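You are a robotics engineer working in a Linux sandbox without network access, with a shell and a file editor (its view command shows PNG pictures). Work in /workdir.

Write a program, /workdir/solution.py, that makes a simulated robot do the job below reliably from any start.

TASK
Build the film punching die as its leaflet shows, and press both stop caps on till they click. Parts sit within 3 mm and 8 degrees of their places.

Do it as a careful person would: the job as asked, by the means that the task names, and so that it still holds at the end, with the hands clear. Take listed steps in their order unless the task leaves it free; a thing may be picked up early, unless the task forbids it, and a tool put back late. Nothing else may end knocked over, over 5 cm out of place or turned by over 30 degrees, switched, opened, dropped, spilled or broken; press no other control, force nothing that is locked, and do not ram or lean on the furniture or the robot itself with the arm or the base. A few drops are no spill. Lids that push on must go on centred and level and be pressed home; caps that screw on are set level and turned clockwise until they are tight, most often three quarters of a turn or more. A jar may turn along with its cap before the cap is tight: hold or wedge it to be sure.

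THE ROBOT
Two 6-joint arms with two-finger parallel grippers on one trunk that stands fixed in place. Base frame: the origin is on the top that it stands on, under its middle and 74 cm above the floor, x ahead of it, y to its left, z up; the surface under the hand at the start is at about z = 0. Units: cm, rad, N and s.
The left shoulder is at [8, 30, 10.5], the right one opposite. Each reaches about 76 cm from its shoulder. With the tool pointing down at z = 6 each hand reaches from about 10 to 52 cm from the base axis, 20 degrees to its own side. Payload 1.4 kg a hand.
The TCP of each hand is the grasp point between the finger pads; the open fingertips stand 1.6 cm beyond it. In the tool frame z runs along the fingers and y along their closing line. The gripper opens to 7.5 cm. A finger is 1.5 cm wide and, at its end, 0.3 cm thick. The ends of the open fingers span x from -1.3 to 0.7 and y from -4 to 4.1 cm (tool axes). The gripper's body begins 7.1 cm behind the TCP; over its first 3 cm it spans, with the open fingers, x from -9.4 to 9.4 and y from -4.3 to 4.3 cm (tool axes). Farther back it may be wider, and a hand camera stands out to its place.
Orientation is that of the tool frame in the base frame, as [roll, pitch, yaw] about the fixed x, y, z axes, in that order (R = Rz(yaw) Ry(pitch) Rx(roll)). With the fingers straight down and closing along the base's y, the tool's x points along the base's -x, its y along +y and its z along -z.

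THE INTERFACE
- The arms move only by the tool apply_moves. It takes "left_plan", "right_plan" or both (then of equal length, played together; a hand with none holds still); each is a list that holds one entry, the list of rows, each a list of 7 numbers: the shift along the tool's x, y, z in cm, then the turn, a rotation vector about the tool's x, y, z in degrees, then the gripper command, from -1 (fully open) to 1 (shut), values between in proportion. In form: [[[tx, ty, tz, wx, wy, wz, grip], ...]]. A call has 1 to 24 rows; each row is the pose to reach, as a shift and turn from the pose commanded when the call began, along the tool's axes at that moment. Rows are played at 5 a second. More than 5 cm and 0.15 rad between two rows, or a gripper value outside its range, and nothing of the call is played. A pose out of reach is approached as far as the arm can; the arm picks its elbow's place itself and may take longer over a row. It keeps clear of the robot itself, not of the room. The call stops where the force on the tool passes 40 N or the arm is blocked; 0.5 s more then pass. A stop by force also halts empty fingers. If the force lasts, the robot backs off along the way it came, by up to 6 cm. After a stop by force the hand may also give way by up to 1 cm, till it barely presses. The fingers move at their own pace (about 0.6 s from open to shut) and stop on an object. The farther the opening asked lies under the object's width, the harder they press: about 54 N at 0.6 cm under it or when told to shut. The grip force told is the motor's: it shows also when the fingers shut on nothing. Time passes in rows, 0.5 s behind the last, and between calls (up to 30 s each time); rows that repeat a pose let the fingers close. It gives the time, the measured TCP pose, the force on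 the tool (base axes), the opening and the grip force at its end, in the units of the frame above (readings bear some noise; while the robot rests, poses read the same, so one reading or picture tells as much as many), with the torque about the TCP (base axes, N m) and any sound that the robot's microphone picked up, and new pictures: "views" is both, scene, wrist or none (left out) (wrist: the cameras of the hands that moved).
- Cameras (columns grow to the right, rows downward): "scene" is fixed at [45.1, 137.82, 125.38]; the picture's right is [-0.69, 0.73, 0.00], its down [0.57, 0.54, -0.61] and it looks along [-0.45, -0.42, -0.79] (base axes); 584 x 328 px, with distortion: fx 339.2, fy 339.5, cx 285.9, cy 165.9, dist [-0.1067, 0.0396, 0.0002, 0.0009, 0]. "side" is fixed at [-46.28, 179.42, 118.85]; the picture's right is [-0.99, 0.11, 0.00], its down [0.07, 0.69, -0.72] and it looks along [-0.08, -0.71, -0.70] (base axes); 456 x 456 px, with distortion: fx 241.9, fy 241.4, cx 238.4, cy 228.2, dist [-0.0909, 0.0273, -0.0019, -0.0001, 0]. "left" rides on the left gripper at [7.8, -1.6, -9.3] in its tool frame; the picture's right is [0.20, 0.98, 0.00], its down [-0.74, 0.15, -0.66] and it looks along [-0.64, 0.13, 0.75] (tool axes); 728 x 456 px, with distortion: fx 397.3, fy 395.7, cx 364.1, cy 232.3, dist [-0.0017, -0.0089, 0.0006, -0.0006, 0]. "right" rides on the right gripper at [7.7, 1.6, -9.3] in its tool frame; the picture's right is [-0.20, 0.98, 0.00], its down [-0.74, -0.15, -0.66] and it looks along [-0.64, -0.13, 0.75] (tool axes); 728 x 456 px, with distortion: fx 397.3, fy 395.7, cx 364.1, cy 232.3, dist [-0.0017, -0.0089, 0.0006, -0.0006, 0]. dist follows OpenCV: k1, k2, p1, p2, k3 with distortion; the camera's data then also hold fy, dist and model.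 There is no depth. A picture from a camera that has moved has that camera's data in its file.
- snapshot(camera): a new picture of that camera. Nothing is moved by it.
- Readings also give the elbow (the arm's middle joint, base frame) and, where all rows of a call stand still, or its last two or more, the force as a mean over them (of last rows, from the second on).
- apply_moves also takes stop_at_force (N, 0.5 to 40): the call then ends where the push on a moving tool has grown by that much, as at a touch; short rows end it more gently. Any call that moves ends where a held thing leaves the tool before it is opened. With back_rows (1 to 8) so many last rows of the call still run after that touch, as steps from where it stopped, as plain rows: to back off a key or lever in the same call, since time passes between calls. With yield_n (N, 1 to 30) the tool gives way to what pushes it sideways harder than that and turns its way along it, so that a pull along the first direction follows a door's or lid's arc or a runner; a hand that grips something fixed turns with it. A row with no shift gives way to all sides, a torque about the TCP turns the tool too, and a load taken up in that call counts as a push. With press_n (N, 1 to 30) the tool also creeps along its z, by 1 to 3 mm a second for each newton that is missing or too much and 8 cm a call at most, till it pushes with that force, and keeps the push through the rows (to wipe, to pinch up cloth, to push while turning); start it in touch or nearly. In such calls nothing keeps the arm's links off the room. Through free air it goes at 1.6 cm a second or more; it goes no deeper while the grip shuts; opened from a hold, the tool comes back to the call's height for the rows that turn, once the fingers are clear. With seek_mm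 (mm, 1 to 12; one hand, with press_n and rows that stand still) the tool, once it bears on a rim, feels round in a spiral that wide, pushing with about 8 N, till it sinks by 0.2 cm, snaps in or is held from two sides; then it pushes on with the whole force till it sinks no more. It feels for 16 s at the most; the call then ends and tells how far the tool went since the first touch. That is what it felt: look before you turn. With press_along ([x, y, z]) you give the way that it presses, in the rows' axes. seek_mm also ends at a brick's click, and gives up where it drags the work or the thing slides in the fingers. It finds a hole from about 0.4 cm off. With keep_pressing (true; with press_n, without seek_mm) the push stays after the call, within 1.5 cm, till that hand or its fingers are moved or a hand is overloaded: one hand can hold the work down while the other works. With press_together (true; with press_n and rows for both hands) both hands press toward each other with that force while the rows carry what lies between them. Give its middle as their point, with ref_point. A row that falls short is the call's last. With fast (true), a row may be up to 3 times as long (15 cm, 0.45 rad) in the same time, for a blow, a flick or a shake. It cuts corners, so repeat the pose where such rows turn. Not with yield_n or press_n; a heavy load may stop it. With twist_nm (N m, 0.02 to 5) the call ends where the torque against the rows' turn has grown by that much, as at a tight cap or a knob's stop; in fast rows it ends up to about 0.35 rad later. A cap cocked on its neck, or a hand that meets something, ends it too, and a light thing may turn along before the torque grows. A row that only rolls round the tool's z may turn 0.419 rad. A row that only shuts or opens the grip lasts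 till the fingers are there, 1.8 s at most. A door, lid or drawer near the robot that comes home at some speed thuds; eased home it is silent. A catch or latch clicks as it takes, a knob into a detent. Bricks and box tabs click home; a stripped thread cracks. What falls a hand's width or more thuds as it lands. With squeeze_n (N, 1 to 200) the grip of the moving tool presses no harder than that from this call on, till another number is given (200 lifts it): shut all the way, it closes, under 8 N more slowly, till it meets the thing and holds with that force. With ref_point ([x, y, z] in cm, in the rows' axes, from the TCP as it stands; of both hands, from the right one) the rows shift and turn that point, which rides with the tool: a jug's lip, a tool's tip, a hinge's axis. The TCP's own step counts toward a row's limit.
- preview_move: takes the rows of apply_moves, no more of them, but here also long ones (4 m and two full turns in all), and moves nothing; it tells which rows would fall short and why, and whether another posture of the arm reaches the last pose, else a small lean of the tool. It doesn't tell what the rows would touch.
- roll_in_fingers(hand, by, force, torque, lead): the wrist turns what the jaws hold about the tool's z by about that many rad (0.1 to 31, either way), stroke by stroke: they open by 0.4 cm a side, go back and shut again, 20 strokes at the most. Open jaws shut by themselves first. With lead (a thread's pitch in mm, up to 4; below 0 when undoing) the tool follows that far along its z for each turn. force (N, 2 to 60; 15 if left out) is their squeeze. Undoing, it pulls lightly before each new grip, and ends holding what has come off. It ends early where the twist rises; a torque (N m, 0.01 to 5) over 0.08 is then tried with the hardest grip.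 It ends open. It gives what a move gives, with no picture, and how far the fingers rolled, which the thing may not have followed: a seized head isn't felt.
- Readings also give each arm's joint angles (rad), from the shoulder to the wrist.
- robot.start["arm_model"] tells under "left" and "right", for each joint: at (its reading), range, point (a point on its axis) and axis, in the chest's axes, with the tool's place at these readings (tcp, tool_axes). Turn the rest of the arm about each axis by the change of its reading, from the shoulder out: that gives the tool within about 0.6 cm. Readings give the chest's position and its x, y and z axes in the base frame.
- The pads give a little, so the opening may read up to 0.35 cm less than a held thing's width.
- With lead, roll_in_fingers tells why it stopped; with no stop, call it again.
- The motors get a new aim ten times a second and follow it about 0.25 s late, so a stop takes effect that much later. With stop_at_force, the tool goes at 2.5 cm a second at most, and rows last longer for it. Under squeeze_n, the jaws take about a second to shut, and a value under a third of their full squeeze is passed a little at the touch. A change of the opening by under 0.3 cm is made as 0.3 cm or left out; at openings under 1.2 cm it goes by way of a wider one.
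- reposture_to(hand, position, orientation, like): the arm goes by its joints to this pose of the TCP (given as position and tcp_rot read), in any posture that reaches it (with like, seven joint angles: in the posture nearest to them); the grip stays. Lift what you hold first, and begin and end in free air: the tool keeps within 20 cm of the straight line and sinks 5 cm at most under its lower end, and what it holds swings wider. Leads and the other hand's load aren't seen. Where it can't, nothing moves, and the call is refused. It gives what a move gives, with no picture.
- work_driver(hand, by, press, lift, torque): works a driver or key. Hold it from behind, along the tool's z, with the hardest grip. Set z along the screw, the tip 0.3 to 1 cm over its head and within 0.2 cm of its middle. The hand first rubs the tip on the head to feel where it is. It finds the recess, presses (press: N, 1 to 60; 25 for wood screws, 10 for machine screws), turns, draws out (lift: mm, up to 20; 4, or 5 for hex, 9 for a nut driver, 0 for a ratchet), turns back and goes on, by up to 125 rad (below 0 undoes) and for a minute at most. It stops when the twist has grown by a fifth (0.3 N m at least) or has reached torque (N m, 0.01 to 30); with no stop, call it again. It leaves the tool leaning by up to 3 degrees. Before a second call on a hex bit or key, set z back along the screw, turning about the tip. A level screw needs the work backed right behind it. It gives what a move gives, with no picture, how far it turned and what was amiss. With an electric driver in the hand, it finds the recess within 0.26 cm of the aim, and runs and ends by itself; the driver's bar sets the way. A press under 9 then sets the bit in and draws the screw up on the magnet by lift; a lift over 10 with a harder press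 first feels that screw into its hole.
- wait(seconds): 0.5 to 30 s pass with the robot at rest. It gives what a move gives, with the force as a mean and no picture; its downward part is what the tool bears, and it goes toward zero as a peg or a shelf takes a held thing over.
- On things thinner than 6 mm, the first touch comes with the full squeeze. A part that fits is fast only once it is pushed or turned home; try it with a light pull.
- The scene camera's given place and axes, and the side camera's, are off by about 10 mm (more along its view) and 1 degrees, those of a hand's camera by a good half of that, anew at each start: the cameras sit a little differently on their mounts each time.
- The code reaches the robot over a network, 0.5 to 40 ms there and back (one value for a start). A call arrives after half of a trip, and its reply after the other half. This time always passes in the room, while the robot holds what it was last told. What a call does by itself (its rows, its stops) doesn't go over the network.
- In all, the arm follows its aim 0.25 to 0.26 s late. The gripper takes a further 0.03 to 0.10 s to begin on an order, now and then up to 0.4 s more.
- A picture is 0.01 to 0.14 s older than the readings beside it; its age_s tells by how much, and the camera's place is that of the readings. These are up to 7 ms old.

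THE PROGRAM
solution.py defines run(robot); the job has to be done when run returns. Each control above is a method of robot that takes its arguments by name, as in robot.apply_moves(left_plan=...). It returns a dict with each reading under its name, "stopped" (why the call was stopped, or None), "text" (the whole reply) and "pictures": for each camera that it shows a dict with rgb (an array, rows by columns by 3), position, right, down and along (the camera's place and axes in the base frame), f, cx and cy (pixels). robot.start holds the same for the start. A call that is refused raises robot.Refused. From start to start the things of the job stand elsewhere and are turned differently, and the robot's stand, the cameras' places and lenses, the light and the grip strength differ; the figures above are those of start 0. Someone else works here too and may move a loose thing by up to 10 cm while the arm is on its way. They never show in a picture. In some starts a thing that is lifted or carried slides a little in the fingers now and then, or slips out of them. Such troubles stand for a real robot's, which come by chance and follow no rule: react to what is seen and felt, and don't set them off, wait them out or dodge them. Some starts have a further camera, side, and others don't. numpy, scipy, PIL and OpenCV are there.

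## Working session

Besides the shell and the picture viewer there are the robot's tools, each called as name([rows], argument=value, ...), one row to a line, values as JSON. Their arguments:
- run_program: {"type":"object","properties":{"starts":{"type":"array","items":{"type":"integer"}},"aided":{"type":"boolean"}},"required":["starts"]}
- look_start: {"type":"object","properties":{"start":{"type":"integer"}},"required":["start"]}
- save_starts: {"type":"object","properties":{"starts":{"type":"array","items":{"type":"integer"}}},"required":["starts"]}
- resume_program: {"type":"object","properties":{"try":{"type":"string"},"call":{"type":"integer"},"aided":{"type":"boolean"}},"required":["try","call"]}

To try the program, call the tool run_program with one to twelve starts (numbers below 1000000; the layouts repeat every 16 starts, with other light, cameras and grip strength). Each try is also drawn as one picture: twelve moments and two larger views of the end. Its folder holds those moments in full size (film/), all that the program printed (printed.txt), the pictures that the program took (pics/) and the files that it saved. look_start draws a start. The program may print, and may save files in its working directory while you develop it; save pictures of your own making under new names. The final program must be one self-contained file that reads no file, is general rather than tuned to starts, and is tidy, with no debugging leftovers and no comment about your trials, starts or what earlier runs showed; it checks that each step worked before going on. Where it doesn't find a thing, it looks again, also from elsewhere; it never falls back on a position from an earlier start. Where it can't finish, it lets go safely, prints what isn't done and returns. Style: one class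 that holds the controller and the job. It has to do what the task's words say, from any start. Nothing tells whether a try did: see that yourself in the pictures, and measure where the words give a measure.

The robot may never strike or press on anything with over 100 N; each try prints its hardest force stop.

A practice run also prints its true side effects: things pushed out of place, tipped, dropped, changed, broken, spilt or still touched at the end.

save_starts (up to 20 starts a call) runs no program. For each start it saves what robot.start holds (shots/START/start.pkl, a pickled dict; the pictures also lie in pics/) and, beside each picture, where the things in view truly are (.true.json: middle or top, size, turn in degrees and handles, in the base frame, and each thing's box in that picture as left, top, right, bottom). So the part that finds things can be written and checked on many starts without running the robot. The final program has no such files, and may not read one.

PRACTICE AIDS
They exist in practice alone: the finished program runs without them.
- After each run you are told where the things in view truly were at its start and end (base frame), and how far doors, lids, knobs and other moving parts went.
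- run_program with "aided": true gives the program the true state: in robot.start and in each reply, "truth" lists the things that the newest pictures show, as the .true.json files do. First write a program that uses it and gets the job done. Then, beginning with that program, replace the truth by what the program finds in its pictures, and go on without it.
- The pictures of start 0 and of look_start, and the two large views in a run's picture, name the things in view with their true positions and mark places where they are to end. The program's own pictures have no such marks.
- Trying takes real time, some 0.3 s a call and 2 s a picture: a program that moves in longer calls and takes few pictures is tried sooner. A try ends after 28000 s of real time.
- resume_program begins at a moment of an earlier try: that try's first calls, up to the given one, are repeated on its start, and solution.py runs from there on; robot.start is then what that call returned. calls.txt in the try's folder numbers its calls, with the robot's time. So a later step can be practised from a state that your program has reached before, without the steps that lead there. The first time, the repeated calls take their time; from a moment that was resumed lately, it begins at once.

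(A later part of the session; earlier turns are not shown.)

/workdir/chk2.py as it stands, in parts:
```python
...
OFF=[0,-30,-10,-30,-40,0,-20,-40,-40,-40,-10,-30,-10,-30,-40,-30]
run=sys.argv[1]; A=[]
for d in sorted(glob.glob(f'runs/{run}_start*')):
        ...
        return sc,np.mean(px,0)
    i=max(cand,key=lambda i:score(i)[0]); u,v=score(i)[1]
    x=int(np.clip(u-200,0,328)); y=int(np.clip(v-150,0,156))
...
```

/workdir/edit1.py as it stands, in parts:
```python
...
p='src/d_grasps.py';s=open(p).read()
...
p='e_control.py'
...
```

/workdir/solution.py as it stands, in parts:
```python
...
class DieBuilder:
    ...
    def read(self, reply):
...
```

run_program(starts=[1011,1020,1021,1022,1023,1024,1025,1026,1027,1028,1029,1030], aided=false)

```text
start 1011: the program ran to its end; ended at 936 s after 664 calls; force stops 0; side effects: none; picture: runs/063_start1011/film.png
truly, at the start (base frame, cm): black die plate middle [13.2, 2.3, 0.5], turned 140.0 degrees; brass guide plate middle [34.0, 29.7, 0.4], turned 168.0 degrees; red top plate middle [38.5, 11.0, 0.6], turned -90.0 degrees; window punch middle [15.1, 24.4, 1.7], turned -78.0 degrees; yellow die spring middle [46.5, -1.5, 1.9], turned 104.0 degrees; yellow die spring middle [19.6, -16.4, 1.9], turned -93.0 degrees; black stop cap middle [47.7, 15.7, 0.9], turned -6.0 degrees; cracked screen middle [25.5, -29.5, 1.6], turned -87.0 degrees; black front bezel middle [28.0, -49.0, 3.8], turned -90.0 degrees; new screen middle [28.0, -49.0, 2.6], turned -90.0 degrees; panel back case middle [28.0, -49.0, 2.9], turned -90.0 degrees; punching die leaflet middle [62.3, 17.1, 13.3], turned -90.0 degrees; display leaflet middle [58.9, -49.0, 13.3], turned -90.0 degrees; scrap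 tray middle [31.5, -69.0, 1.1], turned -90.0 degrees
truly, at the end (base frame, cm): black die plate middle [27.5, 10.5, 2.7], turned -90.0 degrees; brass guide plate middle [27.5, 10.5, 3.6], turned -90.0 degrees; red top plate middle [27.5, 10.5, 6.6], turned -90.0 degrees; window punch middle [26.8, 8.6, 4.2], turned -90.0 degrees; black stop cap middle [27.5, 18.3, 8.2], turned -66.0 degrees; cracked screen middle [25.5, -29.5, 1.6], turned -87.0 degrees; silver thumb nut middle [28.0, -43.4, 4.9], turned -90.0 degrees; black front bezel middle [28.0, -49.0, 3.8], turned -90.0 degrees; clear cover window middle [28.0, -49.0, 3.2], turned -90.0 degrees; new screen middle [28.0, -49.0, 2.6], turned -90.0 degrees; panel back case middle [28.0, -49.0, 2.9], turned -90.0 degrees; yellow plug middle [21.7, 53.5, 0.6], turned 180.0 degrees; blue plug middle [29.9, 54.3, 0.6], turned -180.0 degrees; black plug middle [25.8, 55.5, 0.6], turned 180.0 degrees; red plug middle [34.0, 56.3, 0.6], turned 180.0 degrees; punching die leaflet middle [62.3, 17.1, 13.3], turned -90.0 degrees
The die is built and both caps have clicked.

start 1020: the program ran to its end; ended at 770 s after 557 calls; force stops 0; side effects: none; picture: runs/063_start1020/film.png
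truly, at the start (base frame, cm): black die plate middle [9.7, 47.1, 0.5], turned 48.0 degrees; brass guide plate middle [26.7, 53.2, 0.4], turned 174.0 degrees; red top plate middle [36.3, 21.0, 0.6], turned -90.0 degrees; window punch middle [52.6, 5.1, 1.7], turned 48.0 degrees; yellow die spring middle [45.6, 11.6, 1.9], turned -87.0 degrees; black stop cap middle [36.9, 43.6, 0.9], turned -56.0 degrees; black stop cap middle [36.0, 33.3, 0.9], turned 103.0 degrees; black front bezel middle [28.0, -29.0, 3.8], turned -90.0 degrees; display leaflet middle [58.9, -29.0, 13.3], turned -90.0 degrees; punching die leaflet middle [60.4, 40.1, 13.3], turned -92.0 degrees; scrap tray middle [31.5, -49.0, 1.1], turned -90.0 degrees; cracked screen middle [25.5, -9.5, 1.6], turned -87.0 degrees
truly, at the end (base frame, cm): black die plate middle [27.5, 30.5, 2.7], turned -90.0 degrees; brass guide plate middle [27.5, 30.5, 3.6], turned -90.0 degrees; red top plate middle [27.5, 30.5, 6.6], turned 90.0 degrees; window punch middle [26.8, 28.6, 4.2], turned 90.0 degrees; yellow die spring middle [27.5, 22.7, 4.1], turned 97.0 degrees; black stop cap middle [27.5, 22.7, 8.2], turned 48.0 degrees; black stop cap middle [27.5, 38.3, 8.2], turned 162.0 degrees; silver thumb nut middle [28.0, -34.6, 4.9], turned -90.0 degrees; black front bezel middle [28.0, -29.0, 3.8], turned -90.0 degrees; new screen middle [28.0, -29.0, 2.6], turned -90.0 degrees; scrap tray middle [31.5, -49.0, 1.1], turned -90.0 degrees; cracked screen middle [25.5, -9.5, 1.6], turned -87.0 degrees; display leaflet middle [58.9, -29.0, 13.3], turned -90.0 degrees; punching die leaflet middle [60.4, 40.1, 13.3], turned -92.0 degrees
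The die is built and both caps have clicked.

start 1021: the program ran to its end; ended at 1064 s after 766 calls; force stops 0; side effects: none; picture: runs/063_start1021/film.png
truly, at the start (base frame, cm): black die plate middle [40.8, 20.7, 0.5], turned 128.0 degrees; brass guide plate middle [20.4, 31.9, 0.4], turned 172.0 degrees; red top plate middle [41.4, -11.6, 0.6], turned 97.0 degrees; window punch middle [32.9, -21.1, 1.7], turned 61.0 degrees; yellow die spring middle [44.9, 2.4, 1.9], turned 91.0 degrees; yellow die spring middle [36.6, 6.3, 1.9], turned -160.0 degrees; cracked screen middle [25.5, -29.5, 1.6], turned -87.0 degrees; silver thumb nut middle [28.0, -43.4, 4.9], turned -90.0 degrees; black front bezel middle [28.0, -49.0, 3.8], turned -90.0 degrees; new screen middle [28.0, -49.0, 2.6], turned -90.0 degrees; panel back case middle [28.0, -49.0, 2.9], turned -90.0 degrees; display leaflet middle [58.9, -49.0, 13.3], turned -90.0 degrees; punching die leaflet middle [58.8, 9.5, 13.3], turned -87.0 degrees; silver thumb nut middle [28.0, -54.6, 4.9], turned -90.0 degrees; scrap tray middle [31.5, -69.0, 1.1], turned -90.0 degrees
truly, at the end (base frame, cm): black die plate middle [27.5, 10.5, 2.7], turned -90.0 degrees; brass guide plate middle [27.5, 10.5, 3.6], turned -90.0 degrees; red top plate middle [27.5, 10.5, 6.6], turned 90.0 degrees; window punch middle [26.7, 8.5, 4.2], turned 90.0 degrees; black stop cap middle [27.5, 18.3, 8.2], turned -99.0 degrees; cracked screen middle [25.5, -29.5, 1.6], turned -87.0 degrees; silver thumb nut middle [28.0, -43.4, 4.9], turned -90.0 degrees; black front bezel middle [28.0, -49.0, 3.8], turned -90.0 degrees; new screen middle [28.0, -49.0, 2.6], turned -90.0 degrees; panel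 back case middle [28.0, -49.0, 2.9], turned -90.0 degrees; silver thumb nut middle [28.0, -54.6, 4.9], turned -90.0 degrees; blue plug middle [29.9, 54.3, 0.6], turned -180.0 degrees; red plug middle [34.0, 56.3, 0.6], turned 180.0 degrees; display leaflet middle [58.9, -49.0, 13.3], turned -90.0 degrees; punching die leaflet middle [58.8, 9.5, 13.3], turned -87.0 degrees
Trying again: the spring slipped out of the fingers.
The die is built and both caps have clicked.

start 1022: the program ran to its end; ended at 889 s after 623 calls; force stops 0; side effects: none; picture: runs/063_start1022/film.png
truly, at the start (base frame, cm): black die plate middle [40.1, 15.8, 0.5], turned 85.0 degrees; brass guide plate middle [12.3, 11.3, 0.4], turned 82.0 degrees; red top plate middle [23.7, 23.4, 0.6], turned 83.0 degrees; window punch middle [43.3, -8.5, 1.7], turned -115.0 degrees; yellow die spring middle [13.1, 0.9, 1.9], turned -25.0 degrees; yellow die spring middle [19.5, -11.2, 1.9], turned 160.0 degrees; black stop cap middle [44.0, -17.2, 0.9], turned 133.0 degrees; cracked screen middle [25.5, -39.5, 1.6], turned -87.0 degrees; blue plug middle [29.9, 44.3, 0.6], turned -180.0 degrees; red plug middle [34.0, 46.3, 0.6], turned 180.0 degrees; yellow plug middle [21.7, 43.5, 0.6], turned 180.0 degrees; silver thumb nut middle [28.0, -53.4, 4.9], turned -90.0 degrees; black front bezel middle [28.0, -59.0, 3.8], turned -90.0 degrees; new screen middle [28.0, -59.0, 2.6], turned -90.0 degrees; panel back case middle [28.0, -59.0, 2.9], turned -90.0 degrees; punching die leaflet middle [61.1, -1.9, 13.3], turned -95.0 degrees
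truly, at the end (base frame, cm): black die plate middle [27.5, 0.5, 2.7], turned -90.0 degrees; brass guide plate middle [27.4, 0.5, 3.6], turned -90.0 degrees; red top plate middle [27.5, 0.5, 6.6], turned 90.0 degrees; window punch middle [26.7, -1.5, 4.2], turned -90.0 degrees; yellow die spring middle [27.4, 8.3, 4.1], turned -113.0 degrees; cracked screen middle [25.5, -39.5, 1.6], turned -87.0 degrees; blue plug middle [29.9, 44.3, 0.6], turned -180.0 degrees; yellow plug middle [21.7, 43.5, 0.6], turned 180.0 degrees; silver thumb nut middle [28.0, -53.4, 4.9], turned -90.0 degrees; black front bezel middle [28.0, -59.0, 3.8], turned -90.0 degrees; clear cover window middle [28.0, -59.0, 3.2], turned -90.0 degrees; new screen middle [28.0, -59.0, 2.6], turned -90.0 degrees; panel back case middle [28.0, -59.0, 2.9], turned -90.0 degrees; silver thumb nut middle [28.0, -64.6, 4.9], turned -90.0 degrees
The die is built and both caps have clicked.

start 1023: the program ran to its end; ended at 1130 s after 867 calls; force stops 0; side effects: none; picture: runs/063_start1023/film.png
truly, at the start (base frame, cm): black die plate middle [8.8, 14.6, 0.5], turned -2.0 degrees; brass guide plate middle [28.1, 31.2, 0.4], turned -45.0 degrees; red top plate middle [39.0, 11.5, 0.6], turned -89.0 degrees; window punch middle [44.8, -9.9, 1.7], turned 39.0 degrees; square punch middle [39.6, -10.6, 1.7], turned 173.0 degrees; yellow die spring middle [45.0, 12.1, 1.9], turned 90.0 degrees; yellow die spring middle [13.9, 6.0, 1.9], turned 44.0 degrees; black stop cap middle [39.7, -4.7, 0.9], turned -168.0 degrees; black stop cap middle [45.2, 0.5, 0.9], turned -24.0 degrees; cracked screen middle [25.5, -29.5, 1.6], turned -87.0 degrees; silver thumb nut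 middle [28.0, -43.4, 4.9], turned -90.0 degrees; black front bezel middle [28.0, -49.0, 3.8], turned -90.0 degrees; new screen middle [28.0, -49.0, 2.6], turned -90.0 degrees; panel back case middle [28.0, -49.0, 2.9], turned -90.0 degrees; display leaflet middle [58.9, -49.0, 13.3], turned -90.0 degrees; silver thumb nut middle [28.0, -54.6, 4.9], turned -90.0 degrees
truly, at the end (base frame, cm): black die plate middle [27.5, 10.5, 2.7], turned -90.0 degrees; brass guide plate middle [27.5, 10.5, 3.6], turned -90.0 degrees; red top plate middle [27.5, 10.5, 6.6], turned -90.0 degrees; window punch middle [26.7, 8.5, 4.2], turned -90.0 degrees; yellow die spring middle [27.5, 18.3, 4.1], turned -84.0 degrees; yellow die spring middle [27.5, 2.8, 4.1], turned -4.0 degrees; black stop cap middle [27.5, 2.7, 8.2], turned 58.0 degrees; black stop cap middle [27.5, 18.3, 8.2], turned -161.0 degrees; cracked screen middle [25.5, -29.5, 1.6], turned -87.0 degrees; silver thumb nut middle [28.0, -43.4, 4.9], turned -90.0 degrees; black front bezel middle [28.0, -49.0, 3.8], turned -90.0 degrees; clear cover window middle [28.0, -49.0, 3.2], turned -90.0 degrees; new screen middle [28.0, -49.0, 2.6], turned -90.0 degrees; panel back case middle [28.0, -49.0, 2.9], turned -90.0 degrees; silver thumb nut middle [28.0, -54.6, 4.9], turned -90.0 degrees; display leaflet middle [58.9, -49.0, 13.3], turned -90.0 degrees
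Trying again: the dowel has shifted in the fingers.
Trying again: the hand does not get to its place.
Trying again: the spring is not where it was seen.
The die is built and both caps have clicked.

start 1024: the program ran to its end; ended at 837 s after 730 calls; force stops 0; side effects: none; picture: runs/063_start1024/film.png
truly, at the start (base frame, cm): black die plate middle [34.2, 64.0, 0.5], turned 168.0 degrees; brass guide plate middle [10.4, 52.2, 0.4], turned 57.0 degrees; red top plate middle [40.8, 29.3, 0.6], turned 58.0 degrees; window punch middle [40.3, 52.3, 1.7], turned 51.0 degrees; yellow die spring middle [13.7, 26.8, 1.9], turned -72.0 degrees; yellow die spring middle [18.9, 9.0, 1.9], turned 141.0 degrees; black stop cap middle [48.5, 12.4, 0.9], turned 107.0 degrees; black stop cap middle [39.5, 10.8, 0.9], turned -126.0 degrees; scrap tray middle [31.5, -39.0, 1.1], turned -90.0 degrees; black front bezel middle [28.0, -19.0, 3.8], turned -90.0 degrees; display leaflet middle [58.9, -19.0, 13.3], turned -90.0 degrees; punching die leaflet middle [61.6, 36.2, 13.3], turned -88.0 degrees; cracked screen middle [25.5, 0.5, 1.6], turned -87.0 degrees
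truly, at the end (base frame, cm): black die plate middle [27.5, 40.5, 2.7], turned -90.0 degrees; brass guide plate middle [27.5, 40.5, 3.6], turned -90.0 degrees; red top plate middle [27.5, 40.5, 6.6], turned 90.0 degrees; window punch middle [26.8, 38.5, 4.2], turned -90.0 degrees; yellow die spring middle [27.4, 32.7, 4.1], turned 22.0 degrees; black stop cap middle [27.5, 32.7, 8.2], turned 62.0 degrees; black stop cap middle [27.5, 48.3, 8.2], turned -36.0 degrees; black front bezel middle [28.0, -19.0, 3.8], turned -90.0 degrees; scrap tray middle [31.5, -39.0, 1.1], turned -90.0 degrees; display leaflet middle [58.9, -19.0, 13.3], turned -90.0 degrees; cracked screen middle [25.5, 0.5, 1.6], turned -87.0 degrees; punching die leaflet middle [61.6, 36.2, 13.3], turned -88.0 degrees
Trying again: the guide plate is not where it was seen.
The die is built and both caps have clicked.

start 1025: the program ran to its end; ended at 787 s after 571 calls; force stops 0; side effects: none; picture: runs/063_start1025/film.png
truly, at the start (base frame, cm): black die plate middle [35.2, 36.0, 0.5], turned 3.0 degrees; brass guide plate middle [12.7, 6.4, 0.4], turned -174.0 degrees; red top plate middle [41.1, 12.6, 0.6], turned 70.0 degrees; window punch middle [25.7, 27.8, 1.7], turned 27.0 degrees; square punch middle [16.4, -5.9, 1.7], turned 11.0 degrees; yellow die spring middle [36.4, -3.6, 1.9], turned 118.0 degrees; yellow die spring middle [36.2, -14.5, 1.9], turned 96.0 degrees; black stop cap middle [41.9, -2.4, 0.9], turned -146.0 degrees; black stop cap middle [14.8, -13.5, 0.9], turned -162.0 degrees; cracked screen middle [25.5, -29.5, 1.6], turned -87.0 degrees; silver thumb nut middle [28.0, -43.4, 4.9], turned -90.0 degrees; black front bezel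 middle [28.0, -49.0, 3.8], turned -90.0 degrees; new screen middle [28.0, -49.0, 2.6], turned -90.0 degrees; panel back case middle [28.0, -49.0, 2.9], turned -90.0 degrees; display leaflet middle [58.9, -49.0, 13.3], turned -90.0 degrees; silver thumb nut middle [28.0, -54.6, 4.9], turned -90.0 degrees
truly, at the end (base frame, cm): black die plate middle [27.5, 10.5, 2.7], turned -90.0 degrees; brass guide plate middle [27.5, 10.6, 3.6], turned -90.0 degrees; red top plate middle [27.5, 10.5, 6.6], turned -90.0 degrees; window punch middle [26.7, 8.6, 4.2], turned -90.0 degrees; square punch middle [27.2, 11.8, 4.2], turned 90.0 degrees; yellow die spring middle [27.4, 18.3, 4.1], turned 179.0 degrees; yellow die spring middle [27.4, 2.7, 4.1], turned 84.0 degrees; black stop cap middle [27.5, 18.3, 8.2], turned 20.0 degrees; black stop cap middle [27.5, 2.7, 8.2], turned 79.0 degrees; cracked screen middle [25.5, -29.5, 1.6], turned -87.0 degrees; silver thumb nut middle [28.0, -43.4, 4.9], turned -90.0 degrees; black front bezel middle [28.0, -49.0, 3.8], turned -90.0 degrees; clear cover window middle [28.0, -49.0, 3.2], turned -90.0 degrees; new screen middle [28.0, -49.0, 2.6], turned -90.0 degrees; panel back case middle [28.0, -49.0, 2.9], turned -90.0 degrees; silver thumb nut middle [28.0, -54.6, 4.9], turned -90.0 degrees
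The die is built and both caps have clicked.

start 1026: the program ran to its end; ended at 749 s after 572 calls; force stops 0; side effects: none; picture: runs/063_start1026/film.png
truly, at the start (base frame, cm): black die plate middle [36.4, 55.6, 0.5], turned 81.0 degrees; brass guide plate middle [15.8, 46.7, 0.4], turned 17.0 degrees; red top plate middle [38.5, 33.1, 0.6], turned -88.0 degrees; window punch middle [38.3, 19.4, 1.7], turned -102.0 degrees; square punch middle [14.9, 28.3, 1.7], turned -124.0 degrees; pilot punch middle [9.4, 1.3, 1.7], turned -96.0 degrees; yellow die spring middle [43.6, 2.2, 1.9], turned -87.0 degrees; yellow die spring middle [48.3, 23.4, 1.9], turned -82.0 degrees; black stop cap middle [16.6, 10.4, 0.9], turned 55.0 degrees; black stop cap middle [42.9, 20.6, 0.9], turned -64.0 degrees; black front bezel middle [28.0, -29.0, 3.8], turned -90.0 degrees; silver thumb nut middle [28.0, -34.6, 4.9], turned -90.0 degrees; clear cover window middle [28.0, -29.0, 3.2], turned -90.0 degrees; new screen middle [28.0, -29.0, 2.6], turned -90.0 degrees; panel back case middle [28.0, -29.0, 2.9], turned -90.0 degrees; display leaflet middle [58.9, -29.0, 13.3], turned -90.0 degrees
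truly, at the end (base frame, cm): black die plate middle [27.5, 30.5, 2.7], turned -90.0 degrees; brass guide plate middle [27.5, 30.5, 3.6], turned -90.0 degrees; red top plate middle [27.5, 30.5, 6.6], turned -90.0 degrees; window punch middle [26.8, 28.5, 4.2], turned 90.0 degrees; square punch middle [27.4, 31.8, 4.2], turned 90.0 degrees; pilot punch middle [28.5, 33.8, 4.2], turned -168.0 degrees; yellow die spring middle [27.5, 22.8, 4.1], turned 138.0 degrees; yellow die spring middle [27.5, 38.3, 4.1], turned -94.0 degrees; black stop cap middle [27.5, 22.7, 8.2], turned 131.0 degrees; black stop cap middle [27.5, 38.3, 8.2], turned -107.0 degrees; silver thumb nut middle [28.0, -34.6, 4.9], turned -90.0 degrees; black front bezel middle [28.0, -29.0, 3.8], turned -90.0 degrees; clear cover window middle [28.0, -29.0, 3.2], turned -90.0 degrees; new screen middle [28.0, -29.0, 2.6], turned -90.0 degrees; panel back case middle [28.0, -29.0, 2.9], turned -90.0 degrees; cracked screen middle [25.5, -9.5, 1.6], turned -87.0 degrees
The die is built and both caps have clicked.

start 1027: the program ran to its end; ended at 1364 s after 918 calls; force stops 0; side effects: none; picture: runs/063_start1027/film.png
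truly, at the start (base frame, cm): black die plate middle [13.2, 2.3, 0.5], turned 140.0 degrees; brass guide plate middle [34.0, 29.7, 0.4], turned 168.0 degrees; red top plate middle [38.5, 11.0, 0.6], turned -90.0 degrees; window punch middle [15.1, 24.4, 1.7], turned -78.0 degrees; square punch middle [41.9, -5.3, 1.7], turned 127.0 degrees; yellow die spring middle [46.5, -1.5, 1.9], turned 104.0 degrees; yellow die spring middle [19.6, -16.4, 1.9], turned -93.0 degrees; black stop cap middle [47.7, 15.7, 0.9], turned -6.0 degrees; black stop cap middle [17.2, -9.8, 0.9], turned 20.0 degrees; cracked screen middle [25.5, -29.5, 1.6], turned -87.0 degrees; silver thumb nut middle [28.0, -43.4, 4.9], turned -90.0 degrees; black front bezel middle [28.0, -49.0, 3.8], turned -90.0 degrees; clear cover window middle [28.0, -49.0, 3.2], turned -90.0 degrees; new screen middle [28.0, -49.0, 2.6], turned -90.0 degrees; panel back case middle [28.0, -49.0, 2.9], turned -90.0 degrees; punching die leaflet middle [62.3, 17.1, 13.3], turned -90.0 degrees
truly, at the end (base frame, cm): black die plate middle [27.5, 10.6, 2.7], turned -90.0 degrees; brass guide plate middle [27.5, 10.5, 3.6], turned -90.0 degrees; red top plate middle [27.5, 10.5, 6.6], turned -90.0 degrees; window punch middle [26.8, 8.6, 4.2], turned -90.0 degrees; square punch middle [27.3, 11.9, 4.2], turned -90.0 degrees; yellow die spring middle [27.4, 18.3, 4.1], turned 111.0 degrees; yellow die spring middle [27.5, 2.7, 4.1], turned 53.0 degrees; black stop cap middle [27.5, 18.3, 8.2], turned -68.0 degrees; black stop cap middle [27.5, 2.7, 8.2], turned -39.0 degrees; cracked screen middle [25.5, -29.5, 1.6], turned -87.0 degrees; silver thumb nut middle [28.0, -43.4, 4.9], turned -90.0 degrees;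 black front bezel middle [28.0, -49.0, 3.8], turned -90.0 degrees; clear cover window middle [28.0, -49.0, 3.2], turned -90.0 degrees; new screen middle [28.0, -49.0, 2.6], turned -90.0 degrees; panel back case middle [28.0, -49.0, 2.9], turned -90.0 degrees; silver thumb nut middle [28.0, -54.6, 4.9], turned -90.0 degrees
Trying again: the square punch slipped out of the fingers.
Trying again: the cap has shifted in the fingers.
The die is built and both caps have clicked.

start 1028: the program ran to its end; ended at 1027 s after 747 calls; force stops 0; side effects: none; picture: runs/063_start1028/film.png
truly, at the start (base frame, cm): black die plate middle [37.5, 20.1, 0.5], turned -155.0 degrees; brass guide plate middle [10.2, 5.5, 0.4], turned 75.0 degrees; red top plate middle [38.0, -0.1, 0.6], turned -87.0 degrees; window punch middle [44.0, -20.5, 1.7], turned 136.0 degrees; yellow die spring middle [45.6, 12.1, 1.9], turned 103.0 degrees; yellow die spring middle [44.6, -2.8, 1.9], turned -173.0 degrees; black stop cap middle [39.8, -14.5, 0.9], turned -137.0 degrees; black stop cap middle [11.2, -16.3, 0.9], turned -41.0 degrees; cracked screen middle [25.5, -39.5, 1.6], turned -87.0 degrees; red plug middle [34.0, 46.3, 0.6], turned 180.0 degrees; blue plug middle [29.9, 44.3, 0.6], turned -180.0 degrees; black plug middle [25.8, 45.5, 0.6], turned 180.0 degrees; yellow plug middle [21.7, 43.5, 0.6], turned 180.0 degrees; silver thumb nut middle [28.0, -53.4, 4.9], turned -90.0 degrees; punching die leaflet middle [58.3, 6.6, 13.3], turned -90.0 degrees; black front bezel middle [28.0, -59.0, 3.8], turned -90.0 degrees
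truly, at the end (base frame, cm): black die plate middle [27.5, 0.5, 2.7], turned -90.0 degrees; brass guide plate middle [27.4, 0.5, 3.6], turned -90.0 degrees; red top plate middle [27.5, 0.5, 6.6], turned -90.0 degrees; window punch middle [26.7, -1.5, 4.2], turned -90.0 degrees; yellow die spring middle [27.4, 8.4, 4.1], turned 134.0 degrees; yellow die spring middle [27.5, -7.4, 4.1], turned -28.0 degrees; black stop cap middle [27.5, 8.3, 8.2], turned 119.0 degrees; black stop cap middle [27.5, -7.3, 8.2], turned -145.0 degrees; cracked screen middle [25.5, -39.5, 1.6], turned -87.0 degrees; blue plug middle [29.9, 44.3, 0.6], turned -180.0 degrees; yellow plug middle [21.7, 43.5, 0.6], turned 180.0 degrees; black plug middle [25.8, 45.5, 0.6], turned 180.0 degrees; silver thumb nut middle [28.0, -53.4, 4.9], turned -90.0 degrees; black front bezel middle [28.0, -59.0, 3.8], turned -90.0 degrees; new screen middle [28.0, -59.0, 2.6], turned -90.0 degrees; panel back case middle [28.0, -59.0, 2.9], turned -90.0 degrees
Trying again: the dowel has shifted in the fingers.
The die is built and both caps have clicked.

start 1029: the program ran to its end; ended at 746 s after 567 calls; force stops 0; side effects: none; picture: runs/063_start1029/film.png
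truly, at the start (base frame, cm): black die plate middle [26.0, 60.5, 0.5], turned 130.0 degrees; brass guide plate middle [13.0, 45.6, 0.4], turned -73.0 degrees; red top plate middle [38.7, 54.0, 0.6], turned -91.0 degrees; window punch middle [39.0, 26.0, 1.7], turned 60.0 degrees; yellow die spring middle [49.0, 12.4, 1.9], turned 126.0 degrees; black stop cap middle [39.5, 40.1, 0.9], turned 122.0 degrees; scrap tray middle [31.5, -39.0, 1.1], turned -90.0 degrees; black front bezel middle [28.0, -19.0, 3.8], turned -90.0 degrees; new screen middle [28.0, -19.0, 2.6], turned -90.0 degrees; panel back case middle [28.0, -19.0, 2.9], turned -90.0 degrees; display leaflet middle [58.9, -19.0, 13.3], turned -90.0 degrees; punching die leaflet middle [59.2, 42.2, 13.3], turned -82.0 degrees; cracked screen middle [25.5, 0.5, 1.6], turned -87.0 degrees
truly, at the end (base frame, cm): black die plate middle [27.5, 40.5, 2.7], turned -90.0 degrees; brass guide plate middle [27.5, 40.5, 3.6], turned -90.0 degrees; red top plate middle [27.5, 40.6, 6.6], turned -90.0 degrees; window punch middle [26.8, 38.5, 4.2], turned 89.0 degrees; yellow die spring middle [27.5, 32.6, 4.1], turned 125.0 degrees; black stop cap middle [27.5, 48.3, 8.2], turned 167.0 degrees; black stop cap middle [27.5, 32.7, 8.2], turned -4.0 degrees; black front bezel middle [28.0, -19.0, 3.8], turned -90.0 degrees; new screen middle [28.0, -19.0, 2.6], turned -90.0 degrees; scrap tray middle [31.5, -39.0, 1.1], turned -90.0 degrees; display leaflet middle [58.9, -19.0, 13.3], turned -90.0 degrees; punching die leaflet middle [59.2, 42.2, 13.3], turned -82.0 degrees; cracked screen middle [25.5, 0.5, 1.6], turned -87.0 degrees
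The die is built and both caps have clicked.

start 1030: the program ran to its end; ended at 1365 s after 874 calls; force stops 0; side effects: none; picture: runs/063_start1030/film.png
truly, at the start (base frame, cm): black die plate middle [38.8, 36.4, 0.5], turned 89.0 degrees; brass guide plate middle [21.8, 41.4, 0.4], turned 65.0 degrees; red top plate middle [41.8, 12.4, 0.6], turned -75.0 degrees; window punch middle [10.3, 1.1, 1.7], turned 43.0 degrees; black stop cap middle [38.0, 25.1, 0.9], turned 64.0 degrees; black stop cap middle [47.1, -7.3, 0.9], turned -12.0 degrees; black front bezel middle [28.0, -39.0, 3.8], turned -90.0 degrees; new screen middle [28.0, -39.0, 2.6], turned -90.0 degrees; panel back case middle [28.0, -39.0, 2.9], turned -90.0 degrees; cracked screen middle [25.5, -19.5, 1.6], turned -87.0 degrees; punching die leaflet middle [60.1, 24.2, 13.3], turned -96.0 degrees; display leaflet middle [58.9, -39.0, 13.3], turned -90.0 degrees; scrap tray middle [31.5, -59.0, 1.1], turned -90.0 degrees; blue plug middle [29.9, 64.3, 0.6], turned -180.0 degrees; yellow plug middle [21.7, 63.5, 0.6], turned 180.0 degrees
truly, at the end (base frame, cm): black die plate middle [27.5, 20.5, 2.7], turned -90.0 degrees; brass guide plate middle [27.5, 20.5, 3.6], turned -90.0 degrees; red top plate middle [27.5, 20.5, 6.6], turned -90.0 degrees; black stop cap middle [27.5, 28.3, 8.2], turned 3.0 degrees; black front bezel middle [28.0, -39.0, 3.8], turned -90.0 degrees; clear cover window middle [28.0, -39.0, 3.2], turned -90.0 degrees; new screen middle [28.0, -39.0, 2.6], turned -90.0 degrees; silver thumb nut middle [28.0, -44.6, 4.9], turned -90.0 degrees; panel back case middle [28.0, -39.0, 2.9], turned -90.0 degrees; cracked screen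 middle [25.5, -19.5, 1.6], turned -87.0 degrees; display leaflet middle [58.9, -39.0, 13.3], turned -90.0 degrees; punching die leaflet middle [60.1, 24.2, 13.3], turned -96.0 degrees; scrap tray middle [31.5, -59.0, 1.1], turned -90.0 degrees; yellow plug middle [21.7, 63.5, 0.6], turned 180.0 degrees; blue plug middle [29.9, 64.3, 0.6], turned -180.0 degrees; black plug middle [25.8, 65.5, 0.6], turned 180.0 degrees
Trying again: the square punch slipped out of the fingers.
Trying again: the square punch is not where it was seen.
Trying again: the square punch is not where it was seen.
Trying again: the fingers did not get hold of the square punch.
The die is built and both caps have clicked.
```

```bash
cd /workdir && cp solution.py fallback4.py && python3 chk.py 063 && python3 - <<'E'
s=open('chk2.py').read()
s=s.replace("    i=max(cand","""    w=[i for i,(f,p,g,j) in enumerate(P[:k+1]) if np.hypot(g[0]-27,g[1]-Y+1.95)<2.2 and 15<p[2]<20]
    cand=[i for i in w if i+1 not in w][-1:]
    i=max(cand""")
exec(s.replace("run=sys.argv[1]","run='063'"))
E
```

```text
(no output)
```

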